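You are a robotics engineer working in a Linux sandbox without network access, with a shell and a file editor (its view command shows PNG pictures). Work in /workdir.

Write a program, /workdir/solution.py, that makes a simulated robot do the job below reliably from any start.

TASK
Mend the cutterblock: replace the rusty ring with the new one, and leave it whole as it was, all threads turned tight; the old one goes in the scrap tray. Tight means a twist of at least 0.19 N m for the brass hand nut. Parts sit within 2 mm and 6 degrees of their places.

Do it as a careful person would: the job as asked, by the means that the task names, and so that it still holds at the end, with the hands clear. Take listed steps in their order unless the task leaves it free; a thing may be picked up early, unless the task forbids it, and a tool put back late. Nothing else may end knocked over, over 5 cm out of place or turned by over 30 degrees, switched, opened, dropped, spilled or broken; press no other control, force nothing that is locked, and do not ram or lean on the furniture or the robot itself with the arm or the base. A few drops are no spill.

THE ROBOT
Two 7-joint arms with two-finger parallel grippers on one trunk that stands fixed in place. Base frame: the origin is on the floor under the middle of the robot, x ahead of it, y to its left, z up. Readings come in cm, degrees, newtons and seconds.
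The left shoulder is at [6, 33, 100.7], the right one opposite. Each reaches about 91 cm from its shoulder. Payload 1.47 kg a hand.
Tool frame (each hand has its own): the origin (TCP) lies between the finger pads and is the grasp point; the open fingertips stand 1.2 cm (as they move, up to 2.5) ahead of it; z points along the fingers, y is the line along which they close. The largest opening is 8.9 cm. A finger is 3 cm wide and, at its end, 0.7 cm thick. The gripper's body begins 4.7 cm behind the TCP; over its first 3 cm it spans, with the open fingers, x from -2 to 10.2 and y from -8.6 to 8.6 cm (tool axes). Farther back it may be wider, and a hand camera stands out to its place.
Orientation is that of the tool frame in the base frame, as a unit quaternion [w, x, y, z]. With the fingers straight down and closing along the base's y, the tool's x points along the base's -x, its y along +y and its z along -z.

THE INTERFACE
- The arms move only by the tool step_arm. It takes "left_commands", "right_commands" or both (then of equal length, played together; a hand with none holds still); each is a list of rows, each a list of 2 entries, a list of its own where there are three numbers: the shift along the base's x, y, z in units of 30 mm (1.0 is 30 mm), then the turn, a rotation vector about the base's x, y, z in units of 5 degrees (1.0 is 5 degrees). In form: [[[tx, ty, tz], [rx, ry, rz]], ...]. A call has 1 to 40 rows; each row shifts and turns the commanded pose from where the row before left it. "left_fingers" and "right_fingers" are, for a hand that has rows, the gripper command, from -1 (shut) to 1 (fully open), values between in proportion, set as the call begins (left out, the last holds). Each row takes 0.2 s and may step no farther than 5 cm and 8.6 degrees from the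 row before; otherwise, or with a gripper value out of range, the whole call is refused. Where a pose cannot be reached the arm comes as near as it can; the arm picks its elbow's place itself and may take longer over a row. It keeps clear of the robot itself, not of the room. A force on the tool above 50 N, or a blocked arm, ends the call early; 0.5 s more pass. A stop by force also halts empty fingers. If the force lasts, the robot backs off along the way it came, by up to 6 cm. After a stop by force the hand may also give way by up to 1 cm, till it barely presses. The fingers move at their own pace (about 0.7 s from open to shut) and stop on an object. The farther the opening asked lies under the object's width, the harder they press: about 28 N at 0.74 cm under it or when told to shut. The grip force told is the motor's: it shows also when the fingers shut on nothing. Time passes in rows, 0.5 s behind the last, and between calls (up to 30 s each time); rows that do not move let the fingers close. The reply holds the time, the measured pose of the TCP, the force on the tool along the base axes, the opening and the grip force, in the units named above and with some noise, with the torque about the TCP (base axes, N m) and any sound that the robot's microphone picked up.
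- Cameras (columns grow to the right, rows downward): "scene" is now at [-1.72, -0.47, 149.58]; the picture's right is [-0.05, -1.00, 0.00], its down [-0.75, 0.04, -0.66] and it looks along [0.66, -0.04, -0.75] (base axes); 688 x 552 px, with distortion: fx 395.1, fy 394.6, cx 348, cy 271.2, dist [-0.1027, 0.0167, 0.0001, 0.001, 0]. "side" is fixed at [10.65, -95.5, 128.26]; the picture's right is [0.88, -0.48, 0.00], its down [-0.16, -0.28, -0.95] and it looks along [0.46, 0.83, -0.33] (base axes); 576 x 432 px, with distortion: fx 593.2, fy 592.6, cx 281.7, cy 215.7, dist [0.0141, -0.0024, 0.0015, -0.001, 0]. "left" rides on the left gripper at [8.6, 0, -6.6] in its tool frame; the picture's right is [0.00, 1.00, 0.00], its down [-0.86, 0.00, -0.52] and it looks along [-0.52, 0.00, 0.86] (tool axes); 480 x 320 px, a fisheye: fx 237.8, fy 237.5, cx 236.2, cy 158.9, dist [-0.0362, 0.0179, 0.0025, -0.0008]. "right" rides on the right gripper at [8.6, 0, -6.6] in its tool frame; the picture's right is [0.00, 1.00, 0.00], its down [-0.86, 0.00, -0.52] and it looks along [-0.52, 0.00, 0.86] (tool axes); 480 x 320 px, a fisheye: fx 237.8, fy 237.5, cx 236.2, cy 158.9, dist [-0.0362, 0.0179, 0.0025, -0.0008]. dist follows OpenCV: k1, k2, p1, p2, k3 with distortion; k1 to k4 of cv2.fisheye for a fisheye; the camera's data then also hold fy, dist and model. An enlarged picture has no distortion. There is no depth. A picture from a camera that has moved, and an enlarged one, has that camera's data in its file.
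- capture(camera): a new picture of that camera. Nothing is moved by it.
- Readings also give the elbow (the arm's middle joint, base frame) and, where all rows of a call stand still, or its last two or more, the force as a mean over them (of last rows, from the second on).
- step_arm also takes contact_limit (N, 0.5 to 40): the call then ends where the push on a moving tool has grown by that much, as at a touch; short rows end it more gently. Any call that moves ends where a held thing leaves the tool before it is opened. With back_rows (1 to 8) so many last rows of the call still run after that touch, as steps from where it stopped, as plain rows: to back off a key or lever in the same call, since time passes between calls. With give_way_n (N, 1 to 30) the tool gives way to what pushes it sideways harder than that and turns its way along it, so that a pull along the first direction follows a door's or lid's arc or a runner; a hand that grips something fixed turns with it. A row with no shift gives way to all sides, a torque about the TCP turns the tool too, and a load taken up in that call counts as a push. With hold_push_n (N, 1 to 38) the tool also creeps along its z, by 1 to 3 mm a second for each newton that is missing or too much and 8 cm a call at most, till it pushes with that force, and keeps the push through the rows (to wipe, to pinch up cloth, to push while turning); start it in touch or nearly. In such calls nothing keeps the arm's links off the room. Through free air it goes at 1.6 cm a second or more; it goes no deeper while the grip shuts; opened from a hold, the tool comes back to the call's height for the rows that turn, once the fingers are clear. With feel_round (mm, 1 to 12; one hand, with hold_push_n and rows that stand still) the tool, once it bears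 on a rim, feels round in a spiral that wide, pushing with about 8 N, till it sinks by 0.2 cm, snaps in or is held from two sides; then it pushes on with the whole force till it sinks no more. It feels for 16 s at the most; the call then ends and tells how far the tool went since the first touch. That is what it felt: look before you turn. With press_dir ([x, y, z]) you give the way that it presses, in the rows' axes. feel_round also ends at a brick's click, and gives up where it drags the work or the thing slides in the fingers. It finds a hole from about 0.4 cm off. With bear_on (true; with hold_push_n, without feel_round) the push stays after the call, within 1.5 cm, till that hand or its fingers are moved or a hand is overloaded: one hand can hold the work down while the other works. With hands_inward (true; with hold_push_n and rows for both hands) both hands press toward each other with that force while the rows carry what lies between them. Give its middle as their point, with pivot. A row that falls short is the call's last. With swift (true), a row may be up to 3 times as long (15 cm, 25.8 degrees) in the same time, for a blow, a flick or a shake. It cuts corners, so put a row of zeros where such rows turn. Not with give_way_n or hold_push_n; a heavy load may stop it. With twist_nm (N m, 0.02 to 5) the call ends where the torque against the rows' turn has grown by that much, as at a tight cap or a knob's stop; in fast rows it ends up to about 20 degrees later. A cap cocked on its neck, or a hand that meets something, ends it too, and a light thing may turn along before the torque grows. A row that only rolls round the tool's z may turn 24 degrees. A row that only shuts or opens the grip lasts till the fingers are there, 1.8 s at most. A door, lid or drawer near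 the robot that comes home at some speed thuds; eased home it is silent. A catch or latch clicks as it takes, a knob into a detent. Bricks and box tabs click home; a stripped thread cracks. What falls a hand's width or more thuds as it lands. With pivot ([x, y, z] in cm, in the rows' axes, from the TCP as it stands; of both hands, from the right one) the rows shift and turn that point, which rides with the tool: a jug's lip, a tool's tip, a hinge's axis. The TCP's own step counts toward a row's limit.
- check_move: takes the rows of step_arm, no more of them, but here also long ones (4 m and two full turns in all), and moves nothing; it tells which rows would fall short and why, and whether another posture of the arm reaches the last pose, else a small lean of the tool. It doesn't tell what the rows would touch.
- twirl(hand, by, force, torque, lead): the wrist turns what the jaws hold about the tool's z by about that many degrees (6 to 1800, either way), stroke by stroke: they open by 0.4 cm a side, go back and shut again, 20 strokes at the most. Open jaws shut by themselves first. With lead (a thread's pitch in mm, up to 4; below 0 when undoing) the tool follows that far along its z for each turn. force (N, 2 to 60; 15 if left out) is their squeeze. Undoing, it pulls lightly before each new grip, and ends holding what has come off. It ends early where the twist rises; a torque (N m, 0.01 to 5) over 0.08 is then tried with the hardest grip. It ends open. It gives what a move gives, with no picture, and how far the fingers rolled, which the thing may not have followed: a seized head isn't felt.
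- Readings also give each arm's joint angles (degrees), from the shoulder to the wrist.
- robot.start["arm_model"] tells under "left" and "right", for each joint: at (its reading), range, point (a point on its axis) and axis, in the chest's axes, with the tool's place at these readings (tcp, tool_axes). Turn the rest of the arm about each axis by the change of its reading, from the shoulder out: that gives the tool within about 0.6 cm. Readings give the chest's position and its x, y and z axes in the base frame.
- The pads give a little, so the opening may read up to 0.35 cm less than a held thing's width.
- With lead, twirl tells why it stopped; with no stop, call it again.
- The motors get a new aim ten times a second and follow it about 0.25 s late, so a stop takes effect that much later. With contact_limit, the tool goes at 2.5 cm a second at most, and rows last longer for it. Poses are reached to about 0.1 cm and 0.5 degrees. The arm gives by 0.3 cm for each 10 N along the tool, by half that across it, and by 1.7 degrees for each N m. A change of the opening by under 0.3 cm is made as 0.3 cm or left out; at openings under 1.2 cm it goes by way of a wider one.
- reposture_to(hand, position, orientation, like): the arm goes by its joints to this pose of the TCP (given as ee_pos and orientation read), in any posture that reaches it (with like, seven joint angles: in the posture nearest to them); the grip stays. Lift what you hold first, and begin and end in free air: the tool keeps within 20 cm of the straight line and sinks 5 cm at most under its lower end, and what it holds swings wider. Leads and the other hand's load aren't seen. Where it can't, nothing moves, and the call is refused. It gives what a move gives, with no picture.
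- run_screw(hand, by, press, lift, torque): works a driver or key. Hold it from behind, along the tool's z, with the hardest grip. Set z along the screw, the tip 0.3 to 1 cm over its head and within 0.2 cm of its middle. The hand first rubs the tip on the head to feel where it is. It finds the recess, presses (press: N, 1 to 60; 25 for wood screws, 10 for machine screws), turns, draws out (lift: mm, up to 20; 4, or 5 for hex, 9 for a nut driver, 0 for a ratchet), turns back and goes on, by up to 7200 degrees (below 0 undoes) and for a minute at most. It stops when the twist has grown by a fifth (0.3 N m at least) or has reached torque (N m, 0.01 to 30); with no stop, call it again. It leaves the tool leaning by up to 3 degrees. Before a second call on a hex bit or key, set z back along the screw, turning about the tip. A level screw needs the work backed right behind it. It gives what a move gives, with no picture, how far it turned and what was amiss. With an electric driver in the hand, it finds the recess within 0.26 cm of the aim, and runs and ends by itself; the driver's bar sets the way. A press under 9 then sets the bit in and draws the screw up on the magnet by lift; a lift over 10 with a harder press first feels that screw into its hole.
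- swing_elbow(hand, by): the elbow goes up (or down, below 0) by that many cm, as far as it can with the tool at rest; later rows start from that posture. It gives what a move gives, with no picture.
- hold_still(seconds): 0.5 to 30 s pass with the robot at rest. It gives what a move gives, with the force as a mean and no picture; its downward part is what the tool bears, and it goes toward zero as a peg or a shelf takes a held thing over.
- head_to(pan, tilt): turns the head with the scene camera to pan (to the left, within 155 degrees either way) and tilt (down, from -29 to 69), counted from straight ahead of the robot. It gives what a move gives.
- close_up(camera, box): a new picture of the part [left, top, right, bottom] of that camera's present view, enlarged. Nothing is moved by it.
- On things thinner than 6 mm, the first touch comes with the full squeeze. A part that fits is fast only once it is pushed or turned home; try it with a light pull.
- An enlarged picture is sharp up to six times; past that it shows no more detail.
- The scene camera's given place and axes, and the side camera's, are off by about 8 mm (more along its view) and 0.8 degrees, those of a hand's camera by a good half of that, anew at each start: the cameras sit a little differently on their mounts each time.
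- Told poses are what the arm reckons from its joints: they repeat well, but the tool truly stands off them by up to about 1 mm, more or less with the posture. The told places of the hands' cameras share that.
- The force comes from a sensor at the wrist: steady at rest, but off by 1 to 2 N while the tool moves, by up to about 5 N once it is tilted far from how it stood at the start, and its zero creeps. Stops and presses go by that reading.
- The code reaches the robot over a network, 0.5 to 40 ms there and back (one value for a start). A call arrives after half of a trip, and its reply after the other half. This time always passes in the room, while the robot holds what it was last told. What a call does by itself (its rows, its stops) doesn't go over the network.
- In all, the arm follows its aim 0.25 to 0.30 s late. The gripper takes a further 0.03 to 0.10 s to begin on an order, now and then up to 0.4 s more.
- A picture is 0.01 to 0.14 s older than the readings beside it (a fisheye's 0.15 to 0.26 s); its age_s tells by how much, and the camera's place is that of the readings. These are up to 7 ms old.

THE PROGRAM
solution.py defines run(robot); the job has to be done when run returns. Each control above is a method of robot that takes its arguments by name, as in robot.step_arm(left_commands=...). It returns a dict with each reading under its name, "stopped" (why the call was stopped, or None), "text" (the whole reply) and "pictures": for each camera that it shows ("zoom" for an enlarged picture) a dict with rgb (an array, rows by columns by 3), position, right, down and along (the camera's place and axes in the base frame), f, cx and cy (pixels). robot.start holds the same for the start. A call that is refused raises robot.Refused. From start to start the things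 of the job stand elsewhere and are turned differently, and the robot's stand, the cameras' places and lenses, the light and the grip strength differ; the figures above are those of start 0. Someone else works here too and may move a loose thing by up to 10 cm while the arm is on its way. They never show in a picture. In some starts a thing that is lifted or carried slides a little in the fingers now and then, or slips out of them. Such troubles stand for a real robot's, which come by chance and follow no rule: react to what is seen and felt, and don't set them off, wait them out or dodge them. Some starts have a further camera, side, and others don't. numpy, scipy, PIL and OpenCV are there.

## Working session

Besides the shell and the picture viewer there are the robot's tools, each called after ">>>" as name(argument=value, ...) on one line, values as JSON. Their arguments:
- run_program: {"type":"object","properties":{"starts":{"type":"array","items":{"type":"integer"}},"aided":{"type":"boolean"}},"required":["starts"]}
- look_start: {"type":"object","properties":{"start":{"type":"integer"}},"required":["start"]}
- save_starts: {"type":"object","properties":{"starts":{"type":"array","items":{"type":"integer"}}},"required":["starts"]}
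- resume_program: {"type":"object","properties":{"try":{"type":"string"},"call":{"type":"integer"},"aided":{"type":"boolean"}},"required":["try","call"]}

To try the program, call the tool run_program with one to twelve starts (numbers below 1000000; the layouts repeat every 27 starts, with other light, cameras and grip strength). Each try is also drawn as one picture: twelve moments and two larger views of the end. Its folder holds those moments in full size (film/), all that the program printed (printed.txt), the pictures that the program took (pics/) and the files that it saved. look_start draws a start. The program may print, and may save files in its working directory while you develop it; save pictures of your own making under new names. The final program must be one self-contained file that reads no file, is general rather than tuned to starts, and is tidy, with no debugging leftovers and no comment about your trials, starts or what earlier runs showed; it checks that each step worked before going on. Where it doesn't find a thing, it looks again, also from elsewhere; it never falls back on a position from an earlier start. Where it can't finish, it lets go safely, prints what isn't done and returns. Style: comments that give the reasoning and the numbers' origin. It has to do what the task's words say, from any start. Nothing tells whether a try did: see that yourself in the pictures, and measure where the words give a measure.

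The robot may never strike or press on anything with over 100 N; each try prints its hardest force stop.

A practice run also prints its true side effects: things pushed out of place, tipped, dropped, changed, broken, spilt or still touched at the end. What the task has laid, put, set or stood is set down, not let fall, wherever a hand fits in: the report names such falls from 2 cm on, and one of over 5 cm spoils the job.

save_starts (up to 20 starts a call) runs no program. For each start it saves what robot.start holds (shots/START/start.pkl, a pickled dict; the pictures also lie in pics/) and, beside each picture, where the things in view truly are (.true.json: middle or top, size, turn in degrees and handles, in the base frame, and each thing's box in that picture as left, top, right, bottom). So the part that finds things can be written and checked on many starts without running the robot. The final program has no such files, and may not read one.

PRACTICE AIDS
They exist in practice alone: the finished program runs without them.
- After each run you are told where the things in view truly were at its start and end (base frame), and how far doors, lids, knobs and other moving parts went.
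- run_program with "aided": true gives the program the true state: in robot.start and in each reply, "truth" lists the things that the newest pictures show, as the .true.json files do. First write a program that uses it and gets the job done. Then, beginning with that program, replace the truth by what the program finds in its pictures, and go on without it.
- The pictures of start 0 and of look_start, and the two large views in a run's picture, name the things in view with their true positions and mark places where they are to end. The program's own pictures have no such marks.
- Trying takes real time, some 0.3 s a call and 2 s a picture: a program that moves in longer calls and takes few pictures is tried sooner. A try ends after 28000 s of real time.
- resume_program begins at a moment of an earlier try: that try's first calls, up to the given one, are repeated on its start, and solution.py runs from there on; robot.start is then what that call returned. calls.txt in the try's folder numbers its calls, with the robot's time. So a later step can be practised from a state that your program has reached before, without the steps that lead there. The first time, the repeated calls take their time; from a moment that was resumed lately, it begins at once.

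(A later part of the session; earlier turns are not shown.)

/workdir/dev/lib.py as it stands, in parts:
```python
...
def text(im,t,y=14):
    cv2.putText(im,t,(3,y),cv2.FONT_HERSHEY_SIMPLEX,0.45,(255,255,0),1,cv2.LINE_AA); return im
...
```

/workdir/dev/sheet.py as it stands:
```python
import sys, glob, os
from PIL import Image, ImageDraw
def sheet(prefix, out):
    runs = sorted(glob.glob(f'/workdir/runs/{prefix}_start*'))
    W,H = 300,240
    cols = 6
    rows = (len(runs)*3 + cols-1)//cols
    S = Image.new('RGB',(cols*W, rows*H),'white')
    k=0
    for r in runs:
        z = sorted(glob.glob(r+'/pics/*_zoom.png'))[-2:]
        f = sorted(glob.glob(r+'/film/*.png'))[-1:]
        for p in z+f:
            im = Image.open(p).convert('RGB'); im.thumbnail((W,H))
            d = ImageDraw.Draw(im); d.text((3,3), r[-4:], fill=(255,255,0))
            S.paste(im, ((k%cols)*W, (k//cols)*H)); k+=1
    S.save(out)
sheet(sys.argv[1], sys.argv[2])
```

>>> run_program(starts=[1084,1085,1086,1087,1088,1089,1090,1091,1092,1093,1094,1095])

```text
start 1084: the program ran to its end; ended at 543 s after 345 calls; force stops 0; side effects: none; picture: runs/075_start1084/film.png
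truly, at the start (base frame, cm): ring middle [69.5, 17.0, 77.1], turned -70.0 degrees; ring middle [69.5, 17.0, 78.5], turned -50.0 degrees; ring middle [69.5, 17.0, 79.9], turned -30.0 degrees; ring middle [69.5, 17.0, 81.3], turned -10.0 degrees; ring middle [58.2, 5.5, 74.9], turned 14.0 degrees; ring middle [69.5, 17.0, 84.1], turned 30.0 degrees; top collar middle [69.5, 17.0, 85.2], turned 50.0 degrees; guide bearing middle [69.5, 17.0, 86.5], turned -90.0 degrees; brass hand nut middle [69.5, 17.0, 88.1], turned -90.0 degrees; rusty ring middle [69.5, 17.0, 82.7], turned 10.0 degrees; scrap tray top [68.9, -12.8, 74.4], turned -98.0 degrees; setting stand middle [69.5, 17.0, 81.2], turned -90.0 degrees
truly, at the end (base frame, cm): ring middle [69.5, 17.0, 77.1], turned -70.0 degrees; ring middle [69.5, 17.0, 78.5], turned -50.0 degrees; ring middle [69.5, 17.0, 79.9], turned -30.0 degrees; ring middle [69.5, 17.0, 81.3], turned -10.0 degrees; ring middle [69.5, 17.0, 82.7], turned 10.0 degrees; ring middle [69.5, 17.0, 84.1], turned 30.0 degrees; top collar middle [69.5, 17.0, 85.2], turned 50.0 degrees; guide bearing middle [69.5, 17.0, 86.5], turned -90.0 degrees; brass hand nut middle [69.5, 17.0, 88.2], turned 56.0 degrees; rusty ring middle [68.7, -12.8, 75.3], turned -16.0 degrees; scrap tray top [68.9, -12.8, 74.4], turned -98.0 degrees; setting stand middle [69.5, 17.0, 81.2], turned -90.0 degrees; grooved post middle [58.5, -55.5, 82.3], turned -90.0 degrees; grooved post middle [58.5, -60.5, 82.3], turned 0.0 degrees
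The cutterblock is mended.

start 1085: the program ran to its end; ended at 548 s after 345 calls; force stops 0; side effects: none; picture: runs/075_start1085/film.png
truly, at the start (base frame, cm): ring middle [69.5, 17.0, 77.1], turned -70.0 degrees; ring middle [69.5, 17.0, 78.5], turned -50.0 degrees; ring middle [69.5, 17.0, 79.9], turned -30.0 degrees; ring middle [69.5, 17.0, 81.3], turned -10.0 degrees; ring middle [58.4, 2.9, 74.9], turned -33.0 degrees; ring middle [69.5, 17.0, 84.1], turned 30.0 degrees; top collar middle [69.5, 17.0, 85.2], turned 50.0 degrees; guide bearing middle [69.5, 17.0, 86.5], turned -90.0 degrees; brass hand nut middle [69.5, 17.0, 88.1], turned -90.0 degrees; rusty ring middle [69.5, 17.0, 82.7], turned 10.0 degrees; scrap tray top [70.4, -2.2, 74.4], turned -100.0 degrees
truly, at the end (base frame, cm): ring middle [69.5, 17.0, 77.1], turned -70.0 degrees; ring middle [69.5, 17.0, 78.5], turned -51.0 degrees; ring middle [69.5, 17.0, 79.9], turned -31.0 degrees; ring middle [69.5, 17.0, 81.3], turned -12.0 degrees; ring middle [69.5, 17.0, 82.7], turned 9.0 degrees; ring middle [69.5, 17.0, 84.1], turned 29.0 degrees; top collar middle [69.5, 17.0, 85.2], turned 50.0 degrees; guide bearing middle [69.5, 17.0, 86.5], turned -90.0 degrees; brass hand nut middle [69.5, 17.0, 88.2], turned 44.0 degrees; rusty ring middle [70.5, -2.1, 75.3], turned -9.0 degrees; scrap tray top [70.4, -2.2, 74.4], turned -100.0 degrees; setting stand middle [69.5, 17.0, 81.2], turned -90.0 degrees; grooved post middle [58.5, -55.5, 82.3], turned -90.0 degrees; grooved post middle [58.5, -60.5, 82.3], turned 0.0 degrees
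The cutterblock is mended.

start 1086: the program ran to its end; ended at 548 s after 345 calls; force stops 0; side effects: none; picture: runs/075_start1086/film.png
truly, at the start (base frame, cm): ring middle [69.5, 12.0, 77.1], turned -70.0 degrees; ring middle [69.5, 12.0, 78.5], turned -50.0 degrees; ring middle [69.5, 12.0, 79.9], turned -30.0 degrees; ring middle [69.5, 12.0, 81.3], turned -10.0 degrees; ring middle [55.5, 3.3, 74.9], turned 155.0 degrees; ring middle [69.5, 12.0, 84.1], turned 30.0 degrees; top collar middle [69.5, 12.0, 85.2], turned 50.0 degrees; guide bearing middle [69.5, 12.0, 86.5], turned -90.0 degrees; brass hand nut middle [69.5, 12.0, 88.1], turned -90.0 degrees; rusty ring middle [69.5, 12.0, 82.7], turned 10.0 degrees; scrap tray top [65.8, -20.8, 74.4], turned -79.0 degrees
truly, at the end (base frame, cm): ring middle [69.5, 12.0, 77.1], turned -70.0 degrees; ring middle [69.5, 12.0, 78.5], turned -50.0 degrees; ring middle [69.5, 12.0, 79.9], turned -30.0 degrees; ring middle [69.5, 12.0, 81.3], turned -10.0 degrees; ring middle [69.5, 12.0, 82.7], turned -169.0 degrees; ring middle [69.5, 12.0, 84.1], turned 31.0 degrees; top collar middle [69.5, 12.0, 85.2], turned 51.0 degrees; guide bearing middle [69.5, 12.0, 86.5], turned -89.0 degrees; brass hand nut middle [69.5, 12.0, 88.2], turned 40.0 degrees; rusty ring middle [65.6, -20.8, 75.3], turned -21.0 degrees; scrap tray top [65.8, -20.8, 74.4], turned -79.0 degrees; grooved post middle [58.5, -60.5, 82.3], turned -90.0 degrees; setting stand middle [69.5, 12.0, 81.2], turned -90.0 degrees
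The cutterblock is mended.

start 1087: the program ran to its end; ended at 547 s after 346 calls; force stops 0; side effects: none; picture: runs/075_start1087/film.png
truly, at the start (base frame, cm): ring middle [69.5, 22.0, 77.1], turned -70.0 degrees; ring middle [69.5, 22.0, 78.5], turned -50.0 degrees; ring middle [69.5, 22.0, 79.9], turned -30.0 degrees; ring middle [69.5, 22.0, 81.3], turned -10.0 degrees; ring middle [61.0, 5.2, 74.9], turned -21.0 degrees; ring middle [69.5, 22.0, 84.1], turned 30.0 degrees; top collar middle [69.5, 22.0, 85.2], turned 50.0 degrees; guide bearing middle [69.5, 22.0, 86.5], turned -90.0 degrees; brass hand nut middle [69.5, 22.0, 88.1], turned -90.0 degrees; rusty ring middle [69.5, 22.0, 82.7], turned 10.0 degrees; scrap tray top [65.2, -8.7, 74.4], turned -112.0 degrees; setting stand middle [69.5, 22.0, 81.2], turned -90.0 degrees
truly, at the end (base frame, cm): ring middle [69.5, 22.0, 77.1], turned -70.0 degrees; ring middle [69.5, 22.0, 78.5], turned -49.0 degrees; ring middle [69.5, 22.0, 79.9], turned -28.0 degrees; ring middle [69.5, 22.0, 81.3], turned -8.0 degrees; ring middle [69.5, 22.0, 82.7], turned 11.0 degrees; ring middle [69.5, 22.0, 84.1], turned 30.0 degrees; top collar middle [69.5, 22.0, 85.2], turned 50.0 degrees; guide bearing middle [69.5, 22.0, 86.5], turned -92.0 degrees; brass hand nut middle [69.5, 22.0, 88.2], turned 41.0 degrees; rusty ring middle [65.2, -8.7, 75.3], turned -15.0 degrees; scrap tray top [65.2, -8.7, 74.4], turned -112.0 degrees; setting stand middle [69.5, 22.0, 81.2], turned -90.0 degrees; grooved post middle [58.5, -50.5, 82.3], turned -90.0 degrees; grooved post middle [58.5, -55.5, 82.3], turned 0.0 degrees; grooved post middle [58.5, -60.5, 82.3], turned 90.0 degrees
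The cutterblock is mended.

start 1088: the program ran to its end; ended at 835 s after 489 calls; force stops 0; side effects: none; picture: runs/075_start1088/film.png
truly, at the start (base frame, cm): ring middle [69.5, 17.0, 77.1], turned -70.0 degrees; ring middle [69.5, 17.0, 78.5], turned -50.0 degrees; ring middle [69.5, 17.0, 79.9], turned -30.0 degrees; ring middle [69.5, 17.0, 81.3], turned -10.0 degrees; ring middle [55.6, 7.3, 74.9], turned 27.0 degrees; ring middle [69.5, 17.0, 84.1], turned 30.0 degrees; top collar middle [69.5, 17.0, 85.2], turned 50.0 degrees; guide bearing middle [69.5, 17.0, 86.5], turned -90.0 degrees; brass hand nut middle [69.5, 17.0, 88.1], turned -90.0 degrees; rusty ring middle [69.5, 17.0, 82.7], turned 10.0 degrees; scrap tray top [70.4, -5.0, 74.4], turned -166.0 degrees; setting stand middle [69.5, 17.0, 81.2], turned -90.0 degrees
truly, at the end (base frame, cm): ring middle [69.5, 17.0, 77.1], turned -70.0 degrees; ring middle [69.5, 17.0, 78.5], turned -50.0 degrees; ring middle [69.5, 17.0, 79.9], turned -30.0 degrees; ring middle [69.5, 17.0, 81.3], turned -10.0 degrees; ring middle [69.5, 17.0, 82.7], turned 10.0 degrees; ring middle [69.5, 17.0, 84.1], turned -150.0 degrees; top collar middle [69.5, 17.0, 85.2], turned 50.0 degrees; guide bearing middle [69.5, 17.0, 86.5], turned -91.0 degrees; brass hand nut middle [69.5, 17.0, 88.2], turned 93.0 degrees; rusty ring middle [70.2, -5.0, 75.3], turned 4.0 degrees; scrap tray top [70.4, -5.0, 74.4], turned -166.0 degrees; setting stand middle [69.5, 17.0, 81.2], turned -90.0 degrees; grooved post middle [58.5, -55.5, 82.3], turned -90.0 degrees; grooved post middle [58.5, -60.5, 82.3], turned 0.0 degrees
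Trying again: the nut slipped out of the fingers
Trying again: the ring slipped out of the fingers
Trying again: the rusty ring slipped out of the fingers
Trying again: the new ring slipped out of the fingers
Trying again: the ring slipped out of the fingers
The cutterblock is mended.

start 1089: the program ran to its end; ended at 625 s after 382 calls; force stops 0; side effects: none; picture: runs/075_start1089/film.png
truly, at the start (base frame, cm): ring middle [69.5, 7.0, 77.1], turned -70.0 degrees; ring middle [69.5, 7.0, 78.5], turned -50.0 degrees; ring middle [69.5, 7.0, 79.9], turned -30.0 degrees; ring middle [69.5, 7.0, 81.3], turned -10.0 degrees; ring middle [62.9, -7.0, 74.9], turned 66.0 degrees; ring middle [69.5, 7.0, 84.1], turned 30.0 degrees; top collar middle [69.5, 7.0, 85.2], turned 50.0 degrees; guide bearing middle [69.5, 7.0, 86.5], turned -90.0 degrees; brass hand nut middle [69.5, 7.0, 88.1], turned -90.0 degrees; rusty ring middle [69.5, 7.0, 82.7], turned 10.0 degrees; scrap tray top [69.8, -22.8, 74.4], turned -65.0 degrees; scrap tray middle [69.8, -22.8, 75.2], turned -65.0 degrees; setting stand middle [69.5, 7.0, 81.2], turned -90.0 degrees
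truly, at the end (base frame, cm): ring middle [69.5, 7.0, 77.1], turned -69.0 degrees; ring middle [69.5, 7.0, 78.5], turned -49.0 degrees; ring middle [69.5, 7.0, 79.9], turned -28.0 degrees; ring middle [69.5, 7.0, 81.3], turned -8.0 degrees; ring middle [69.5, 7.0, 82.7], turned 11.0 degrees; ring middle [69.5, 7.0, 84.1], turned 31.0 degrees; top collar middle [69.5, 7.0, 85.2], turned -130.0 degrees; guide bearing middle [69.5, 7.0, 86.5], turned -67.0 degrees; brass hand nut middle [69.5, 7.0, 88.2], turned -17.0 degrees; rusty ring middle [69.7, -22.7, 75.3], turned -22.0 degrees; scrap tray top [69.8, -22.8, 74.4], turned -65.0 degrees
Trying again: the collar slipped out of the fingers
Trying again: the bearing slipped out of the fingers
The cutterblock is mended.

start 1090: the program ran to its end; ended at 582 s after 367 calls; force stops 0; side effects: none; picture: runs/075_start1090/film.png
truly, at the start (base frame, cm): ring middle [69.5, 22.0, 77.1], turned -70.0 degrees; ring middle [69.5, 22.0, 78.5], turned -50.0 degrees; ring middle [69.5, 22.0, 79.9], turned -30.0 degrees; ring middle [69.5, 22.0, 81.3], turned -10.0 degrees; ring middle [82.1, 8.6, 74.9], turned -108.0 degrees; ring middle [69.5, 22.0, 84.1], turned 30.0 degrees; top collar middle [69.5, 22.0, 85.2], turned 50.0 degrees; guide bearing middle [69.5, 22.0, 86.5], turned -90.0 degrees; brass hand nut middle [69.5, 22.0, 88.1], turned -90.0 degrees; rusty ring middle [69.5, 22.0, 82.7], turned 10.0 degrees; scrap tray top [66.3, 2.9, 74.4], turned -99.0 degrees; scrap tray middle [66.3, 2.9, 75.2], turned -99.0 degrees; setting stand middle [69.5, 22.0, 81.2], turned -90.0 degrees
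truly, at the end (base frame, cm): ring middle [69.5, 22.0, 77.1], turned -70.0 degrees; ring middle [69.5, 22.0, 78.5], turned -50.0 degrees; ring middle [69.5, 22.0, 79.9], turned -30.0 degrees; ring middle [69.5, 22.0, 81.3], turned -10.0 degrees; ring middle [69.5, 22.0, 82.7], turned -170.0 degrees; ring middle [69.5, 22.0, 84.1], turned 29.0 degrees; top collar middle [69.5, 22.0, 85.2], turned 48.0 degrees; guide bearing middle [69.5, 22.0, 86.5], turned -90.0 degrees; brass hand nut middle [69.5, 22.0, 88.2], turned 128.0 degrees; rusty ring middle [66.3, 3.3, 75.3], turned -21.0 degrees; scrap tray top [66.3, 2.9, 74.4], turned -99.0 degrees; setting stand middle [69.5, 22.0, 81.2], turned -90.0 degrees; grooved post middle [58.5, -50.5, 82.3], turned -90.0 degrees; grooved post middle [58.5, -55.5, 82.3], turned 0.0 degrees; grooved post middle [58.5, -60.5, 82.3], turned 90.0 degrees
The cutterblock is mended.

start 1091: the program ran to its end; ended at 569 s after 348 calls; force stops 0; side effects: none; picture: runs/075_start1091/film.png
truly, at the start (base frame, cm): ring middle [69.5, 12.0, 77.1], turned -70.0 degrees; ring middle [69.5, 12.0, 78.5], turned -50.0 degrees; ring middle [69.5, 12.0, 79.9], turned -30.0 degrees; ring middle [69.5, 12.0, 81.3], turned -10.0 degrees; ring middle [69.0, 0.0, 74.9], turned 84.0 degrees; ring middle [69.5, 12.0, 84.1], turned 30.0 degrees; top collar middle [69.5, 12.0, 85.2], turned 50.0 degrees; guide bearing middle [69.5, 12.0, 86.5], turned -90.0 degrees; brass hand nut middle [69.5, 12.0, 88.1], turned -90.0 degrees; rusty ring middle [69.5, 12.0, 82.7], turned 10.0 degrees; scrap tray top [69.7, -18.2, 74.4], turned -82.0 degrees; scrap tray middle [69.7, -18.2, 75.2], turned -82.0 degrees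; setting stand middle [69.5, 12.0, 81.2], turned -90.0 degrees
truly, at the end (base frame, cm): ring middle [69.5, 12.0, 77.1], turned -71.0 degrees; ring middle [69.5, 12.0, 78.5], turned -50.0 degrees; ring middle [69.5, 12.0, 79.9], turned -29.0 degrees; ring middle [69.5, 12.0, 81.3], turned -9.0 degrees; ring middle [69.5, 12.0, 82.7], turned 10.0 degrees; ring middle [69.5, 12.0, 84.1], turned 30.0 degrees; top collar middle [69.5, 12.0, 85.2], turned 49.0 degrees; guide bearing middle [69.5, 12.0, 86.5], turned -90.0 degrees; brass hand nut middle [69.5, 12.0, 88.2], turned 131.0 degrees; rusty ring middle [69.6, -18.2, 75.3], turned -19.0 degrees; scrap tray top [69.7, -18.2, 74.4], turned -82.0 degrees; grooved post middle [58.5, -60.5, 82.3], turned -90.0 degrees; setting stand middle [69.5, 12.0, 81.2], turned -90.0 degrees
The cutterblock is mended.

start 1092: the program ran to its end; ended at 596 s after 367 calls; force stops 0; side effects: none; picture: runs/075_start1092/film.png
truly, at the start (base frame, cm): ring middle [69.5, 27.0, 77.1], turned -70.0 degrees; ring middle [69.5, 27.0, 78.5], turned -50.0 degrees; ring middle [69.5, 27.0, 79.9], turned -30.0 degrees; ring middle [69.5, 27.0, 81.3], turned -10.0 degrees; ring middle [55.5, 21.5, 74.9], turned -46.0 degrees; ring middle [69.5, 27.0, 84.1], turned 30.0 degrees; top collar middle [69.5, 27.0, 85.2], turned 50.0 degrees; guide bearing middle [69.5, 27.0, 86.5], turned -90.0 degrees; brass hand nut middle [69.5, 27.0, 88.1], turned -90.0 degrees; rusty ring middle [69.5, 27.0, 82.7], turned 10.0 degrees; scrap tray top [64.9, -2.0, 74.4], turned -69.0 degrees; scrap tray middle [64.9, -2.0, 75.2], turned -69.0 degrees
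truly, at the end (base frame, cm): ring middle [69.5, 27.0, 77.1], turned -70.0 degrees; ring middle [69.5, 27.0, 78.5], turned -49.0 degrees; ring middle [69.5, 27.0, 79.9], turned -28.0 degrees; ring middle [69.5, 27.0, 81.3], turned -8.0 degrees; ring middle [69.5, 27.0, 82.7], turned -169.0 degrees; ring middle [69.5, 27.0, 84.1], turned 30.0 degrees; top collar middle [69.5, 27.0, 85.2], turned 50.0 degrees; guide bearing middle [69.5, 27.0, 86.5], turned -90.0 degrees; brass hand nut middle [69.5, 27.0, 88.2], turned 24.0 degrees; rusty ring middle [65.0, -1.9, 75.3], turned -40.0 degrees; scrap tray top [64.9, -2.0, 74.4], turned -69.0 degrees; setting stand middle [69.5, 27.0, 81.2], turned -90.0 degrees; grooved post middle [58.5, -45.5, 82.3], turned -90.0 degrees; grooved post middle [58.5, -50.5, 82.3], turned 0.0 degrees; grooved post middle [58.5, -55.5, 82.3], turned 90.0 degrees; grooved post middle [58.5, -60.5, 82.3], turned -180.0 degrees
Trying again: the nut slipped out of the fingers
The cutterblock is mended.

start 1093: the program ran to its end; ended at 567 s after 348 calls; force stops 0; side effects: none; picture: runs/075_start1093/film.png
truly, at the start (base frame, cm): ring middle [69.5, 17.0, 77.1], turned -70.0 degrees; ring middle [69.5, 17.0, 78.5], turned -50.0 degrees; ring middle [69.5, 17.0, 79.9], turned -30.0 degrees; ring middle [69.5, 17.0, 81.3], turned -10.0 degrees; ring middle [54.5, 5.0, 74.9], turned -166.0 degrees; ring middle [69.5, 17.0, 84.1], turned 30.0 degrees; top collar middle [69.5, 17.0, 85.2], turned 50.0 degrees; guide bearing middle [69.5, 17.0, 86.5], turned -90.0 degrees; brass hand nut middle [69.5, 17.0, 88.1], turned -90.0 degrees; rusty ring middle [69.5, 17.0, 82.7], turned 10.0 degrees; scrap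 tray top [62.4, -7.6, 74.4], turned -95.0 degrees; scrap tray middle [62.4, -7.6, 75.2], turned -95.0 degrees
truly, at the end (base frame, cm): ring middle [69.5, 17.0, 77.1], turned -71.0 degrees; ring middle [69.5, 17.0, 78.5], turned -51.0 degrees; ring middle [69.5, 17.0, 79.9], turned -30.0 degrees; ring middle [69.5, 17.0, 81.3], turned -10.0 degrees; ring middle [69.5, 17.0, 82.7], turned 10.0 degrees; ring middle [69.5, 17.0, 84.1], turned 29.0 degrees; top collar middle [69.5, 17.0, 85.2], turned 48.0 degrees; guide bearing middle [69.5, 17.0, 86.5], turned -90.0 degrees; brass hand nut middle [69.5, 17.0, 88.2], turned 135.0 degrees; rusty ring middle [62.4, -7.3, 75.3], turned -15.0 degrees; scrap tray top [62.4, -7.6, 74.4], turned -95.0 degrees; setting stand middle [69.5, 17.0, 81.2], turned -90.0 degrees; grooved post middle [58.5, -55.5, 82.3], turned -90.0 degrees; grooved post middle [58.5, -60.5, 82.3], turned 0.0 degrees
The cutterblock is mended.

start 1094: the program ran to its end; ended at 555 s after 347 calls; force stops 0; side effects: none; picture: runs/075_start1094/film.png
truly, at the start (base frame, cm): ring middle [74.5, 22.0, 77.1], turned -70.0 degrees; ring middle [74.5, 22.0, 78.5], turned -50.0 degrees; ring middle [74.5, 22.0, 79.9], turned -30.0 degrees; ring middle [74.5, 22.0, 81.3], turned -10.0 degrees; ring middle [68.6, 7.6, 74.9], turned 164.0 degrees; ring middle [74.5, 22.0, 84.1], turned 30.0 degrees; top collar middle [74.5, 22.0, 85.2], turned 50.0 degrees; guide bearing middle [74.5, 22.0, 86.5], turned -90.0 degrees; brass hand nut middle [74.5, 22.0, 88.1], turned -90.0 degrees; rusty ring middle [74.5, 22.0, 82.7], turned 10.0 degrees; scrap tray top [74.9, -6.3, 74.4], turned -73.0 degrees
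truly, at the end (base frame, cm): ring middle [74.5, 22.0, 77.1], turned -70.0 degrees; ring middle [74.5, 22.0, 78.5], turned -49.0 degrees; ring middle [74.5, 22.0, 79.9], turned -29.0 degrees; ring middle [74.5, 22.0, 81.3], turned -9.0 degrees; ring middle [74.5, 22.0, 82.7], turned -169.0 degrees; ring middle [74.5, 22.0, 84.1], turned 30.0 degrees; top collar middle [74.5, 22.0, 85.2], turned 49.0 degrees; guide bearing middle [74.5, 22.0, 86.5], turned -90.0 degrees; brass hand nut middle [74.5, 22.0, 88.2], turned 98.0 degrees; rusty ring middle [74.6, -6.0, 75.3], turned -9.0 degrees; scrap tray top [74.9, -6.3, 74.4], turned -73.0 degrees; setting stand middle [74.5, 22.0, 81.2], turned -90.0 degrees; grooved post middle [63.5, -50.5, 82.3], turned -90.0 degrees
The cutterblock is mended.

start 1095: the program ran to its end; ended at 554 s after 343 calls; force stops 0; side effects: none; picture: runs/075_start1095/film.png
truly, at the start (base frame, cm): ring middle [69.5, 17.0, 77.1], turned -70.0 degrees; ring middle [69.5, 17.0, 78.5], turned -50.0 degrees; ring middle [69.5, 17.0, 79.9], turned -30.0 degrees; ring middle [69.5, 17.0, 81.3], turned -10.0 degrees; ring middle [58.8, 2.9, 74.9], turned -135.0 degrees; ring middle [69.5, 17.0, 84.1], turned 30.0 degrees; top collar middle [69.5, 17.0, 85.2], turned 50.0 degrees; guide bearing middle [69.5, 17.0, 86.5], turned -90.0 degrees; brass hand nut middle [69.5, 17.0, 88.1], turned -90.0 degrees; rusty ring middle [69.5, 17.0, 82.7], turned 10.0 degrees; scrap tray top [59.6, -14.9, 74.4], turned -107.0 degrees; scrap tray middle [59.6, -14.9, 75.2], turned -107.0 degrees
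truly, at the end (base frame, cm): ring middle [69.5, 17.0, 77.1], turned -70.0 degrees; ring middle [69.5, 17.0, 78.5], turned -50.0 degrees; ring middle [69.5, 17.0, 79.9], turned -30.0 degrees; ring middle [69.5, 17.0, 81.3], turned -10.0 degrees; ring middle [69.5, 17.0, 82.7], turned -170.0 degrees; ring middle [69.5, 17.0, 84.1], turned 29.0 degrees; top collar middle [69.5, 17.0, 85.2], turned 49.0 degrees; guide bearing middle [69.5, 17.0, 86.5], turned -89.0 degrees; brass hand nut middle [69.5, 17.0, 88.2], turned 134.0 degrees; rusty ring middle [59.7, -14.5, 75.3], turned -21.0 degrees; scrap tray top [59.6, -14.9, 74.4], turned -107.0 degrees; setting stand middle [69.5, 17.0, 81.2], turned -90.0 degrees; grooved post middle [58.5, -55.5, 82.3], turned -90.0 degrees; grooved post middle [58.5, -60.5, 82.3], turned 0.0 degrees
The cutterblock is mended.
```

```bash
cd /workdir && python3 dev/sheet.py 075 /workdir/pics/sheet075.png && python3 - <<'EOF'
import glob
from PIL import Image, ImageDraw
fs = sorted(glob.glob('/workdir/runs/075_start1089/pics/*_zoom.png'))[-15:]
W,H=360,360
S=Image.new('RGB',(5*W,3*H),'white')
for k,f in enumerate(fs):
    im=Image.open(f).convert('RGB'); im.thumbnail((W,H)); ImageDraw.Draw(im).text((3,3),f.split('/')[-1],fill=(255,255,0))
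    S.paste(im,((k%5)*W,(k//5)*H))
S.save('/workdir/pics/s1089.png')
EOF
echo "--- events with this build"; for r in runs/063_* runs/064_* runs/075_*; do grep "Trying\|While\|Stopped\|Not done" $r/printed.txt | sed "s|^|$(basename $r): |"; done; md5sum solution.py runs/075_start1095/solution.py
```

```text
--- events with this build
063_start1064: Trying again: the collar slipped out of the fingers
063_start1064: Trying again: the collar doesn't bear on its seat
063_start1068: Trying again: the new ring slipped out of the fingers
063_start1070: Trying again: the nut slipped out of the fingers
064_start1076: Trying again: the nut has slid in the fingers
064_start1076: Trying again: the ring doesn't bear on its seat
064_start1077: Trying again: the nut slipped out of the fingers
064_start1079: Trying again: the fingers met something at the new ring
064_start1079: Trying again: the ring slipped out of the fingers
075_start1088: Trying again: the nut slipped out of the fingers
075_start1088: Trying again: the ring slipped out of the fingers
075_start1088: Trying again: the rusty ring slipped out of the fingers
075_start1088: Trying again: the new ring slipped out of the fingers
075_start1088: Trying again: the ring slipped out of the fingers
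075_start1089: Trying again: the collar slipped out of the fingers
075_start1089: Trying again: the bearing slipped out of the fingers
075_start1092: Trying again: the nut slipped out of the fingers
bcefe67c9f6500345bd844fa2e0d3c4b  solution.py
bcefe67c9f6500345bd844fa2e0d3c4b  runs/075_start1095/solution.py
```

View /workdir/pics/sheet075.png

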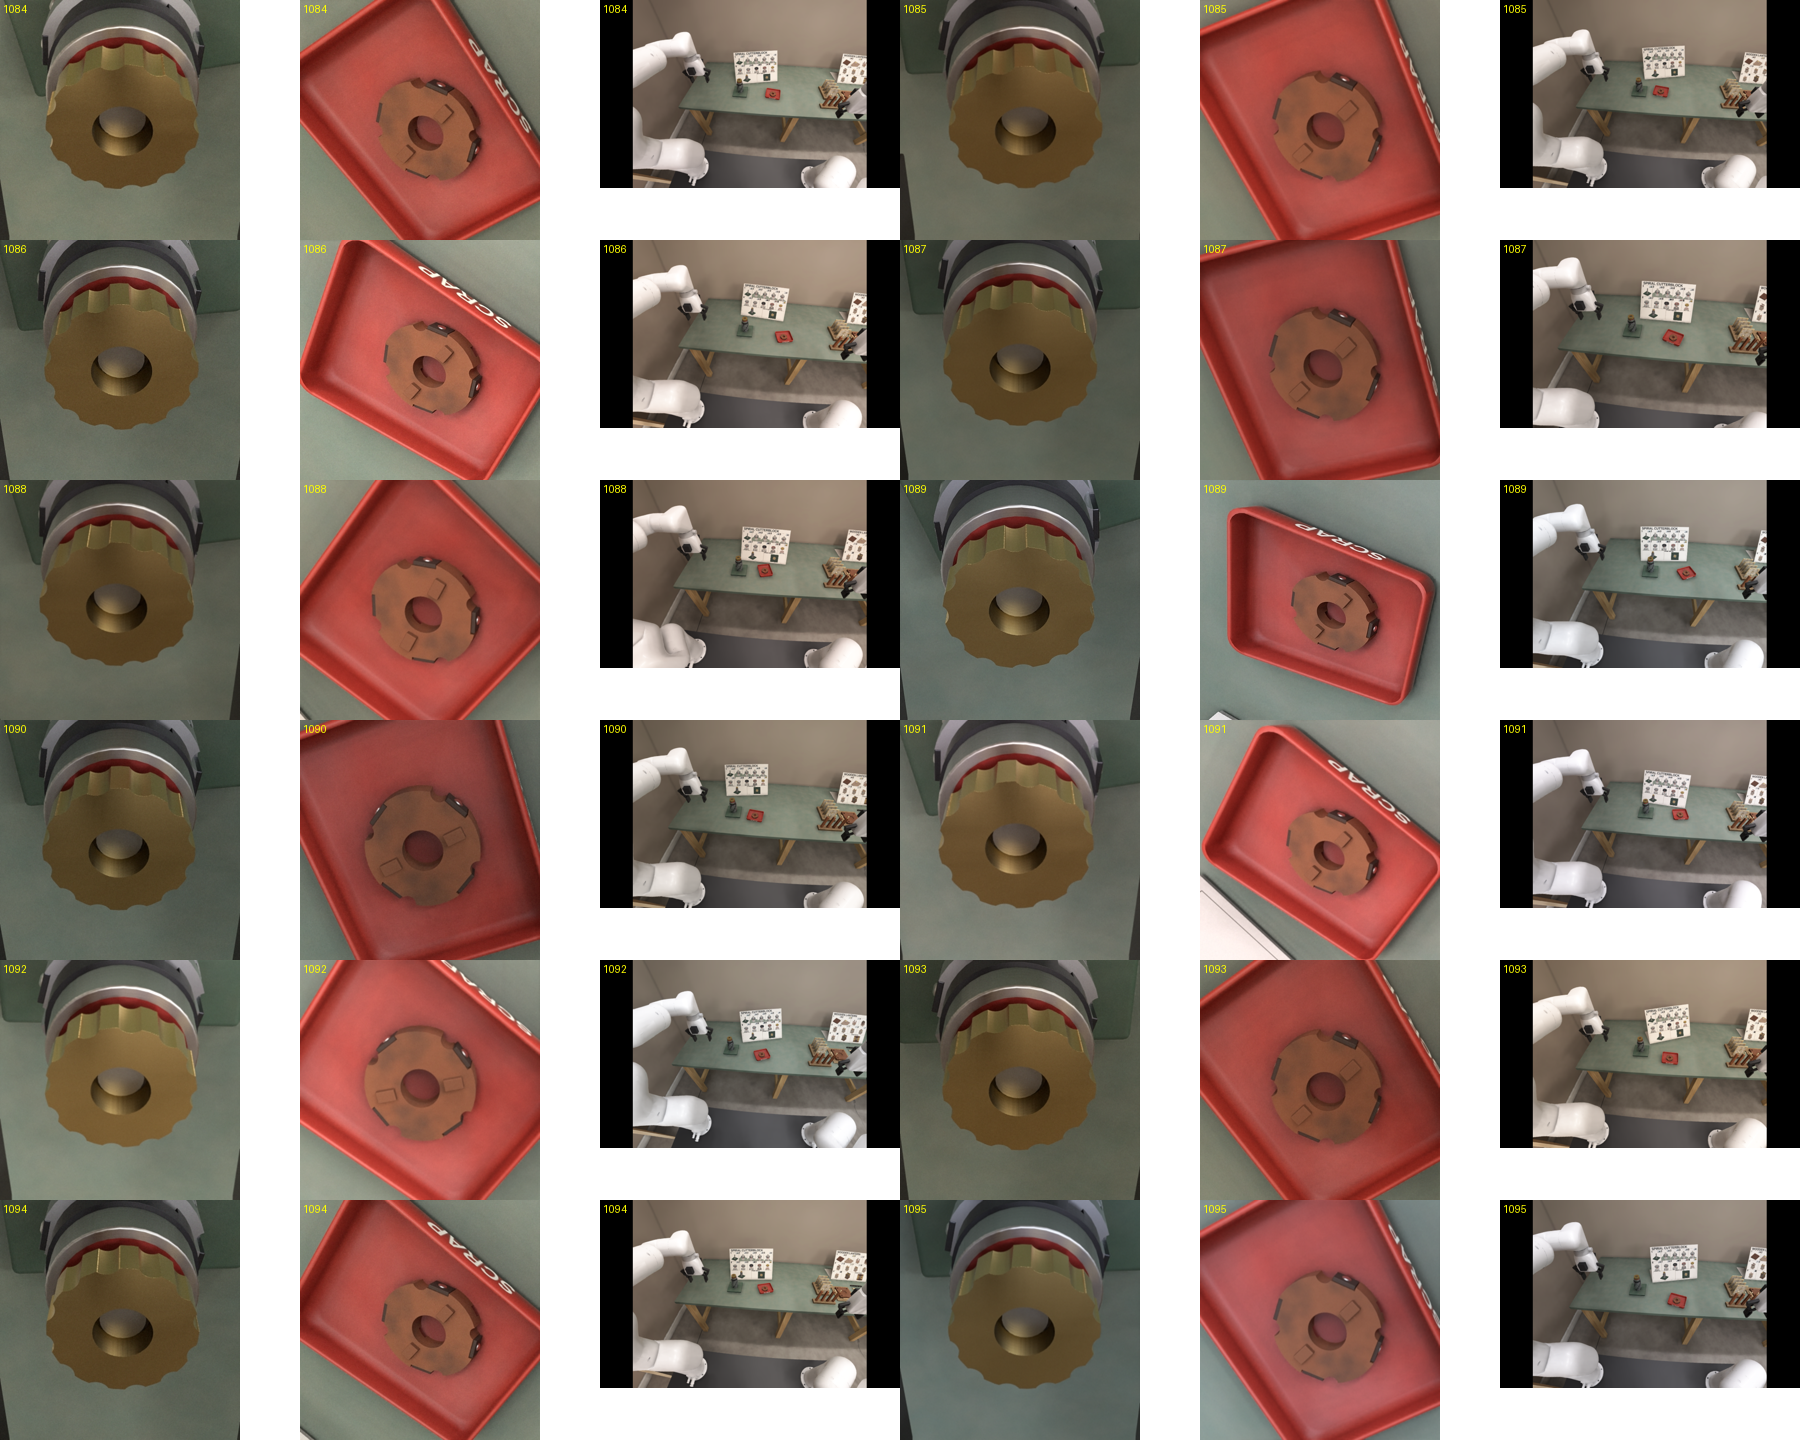

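View /workdir/pics/s1089.png

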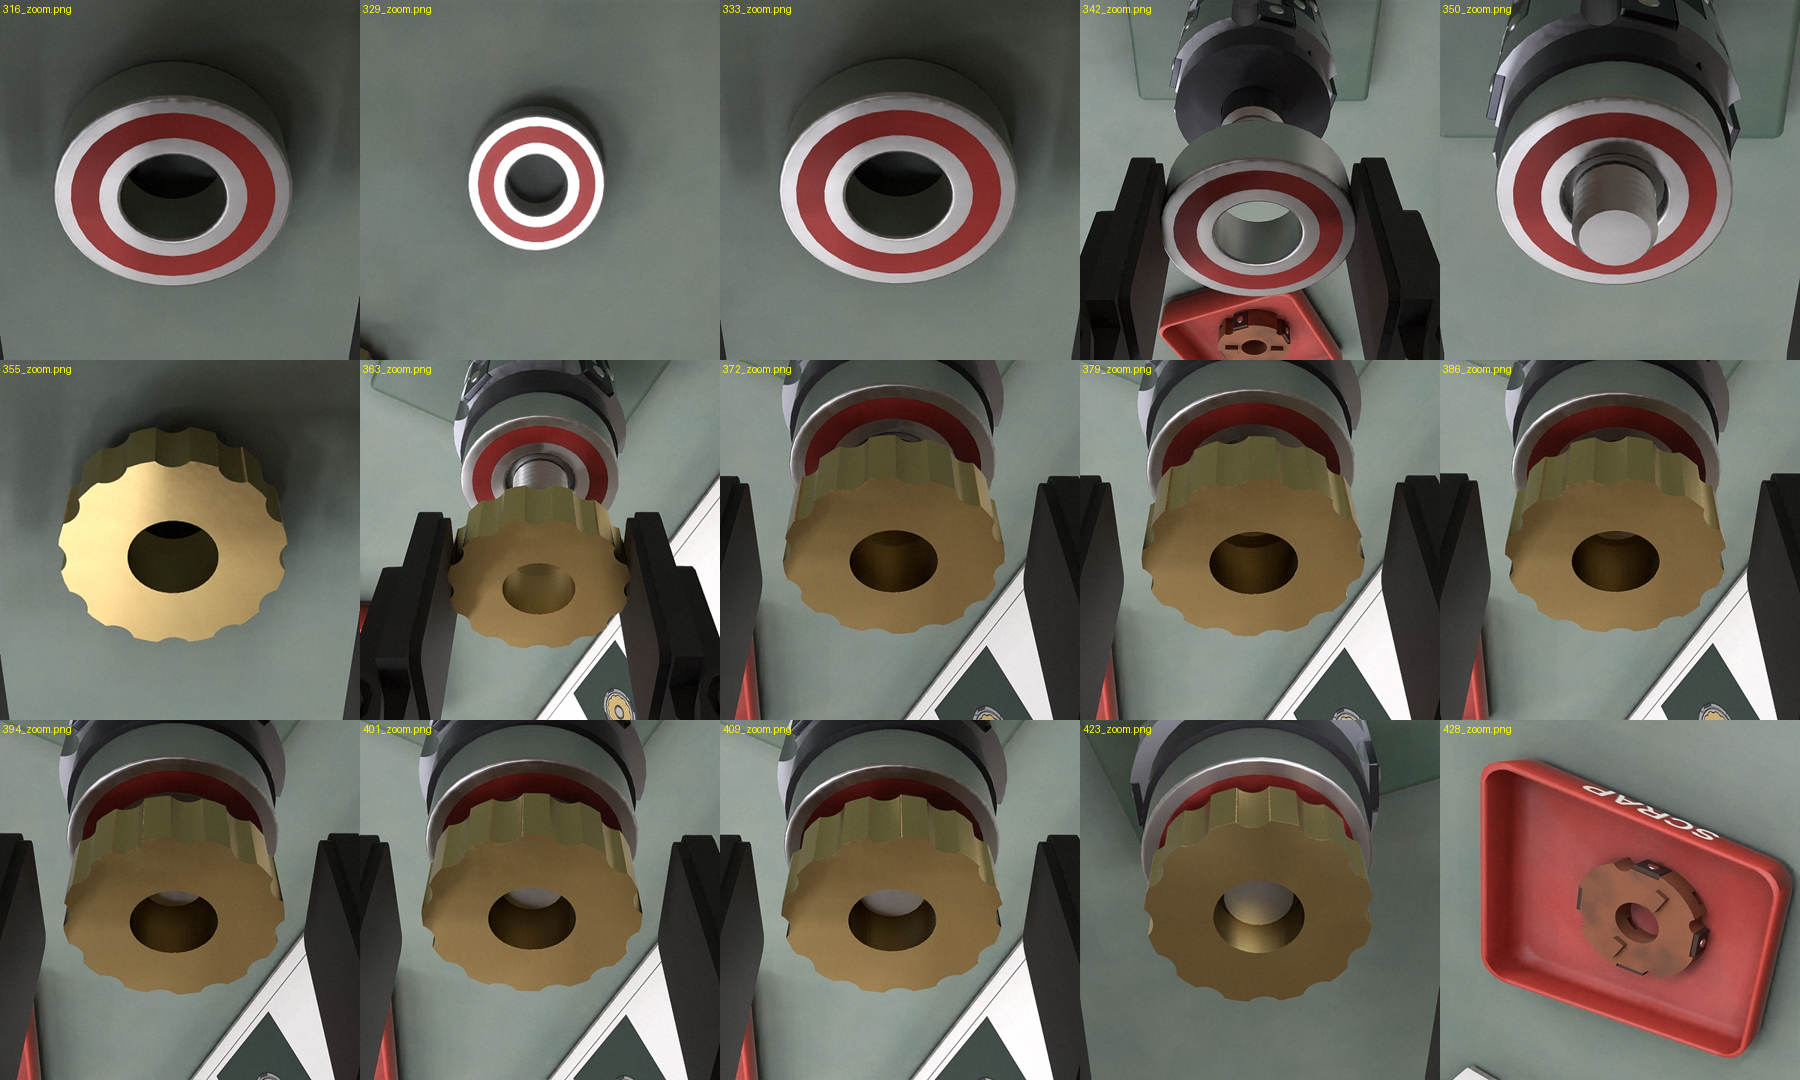

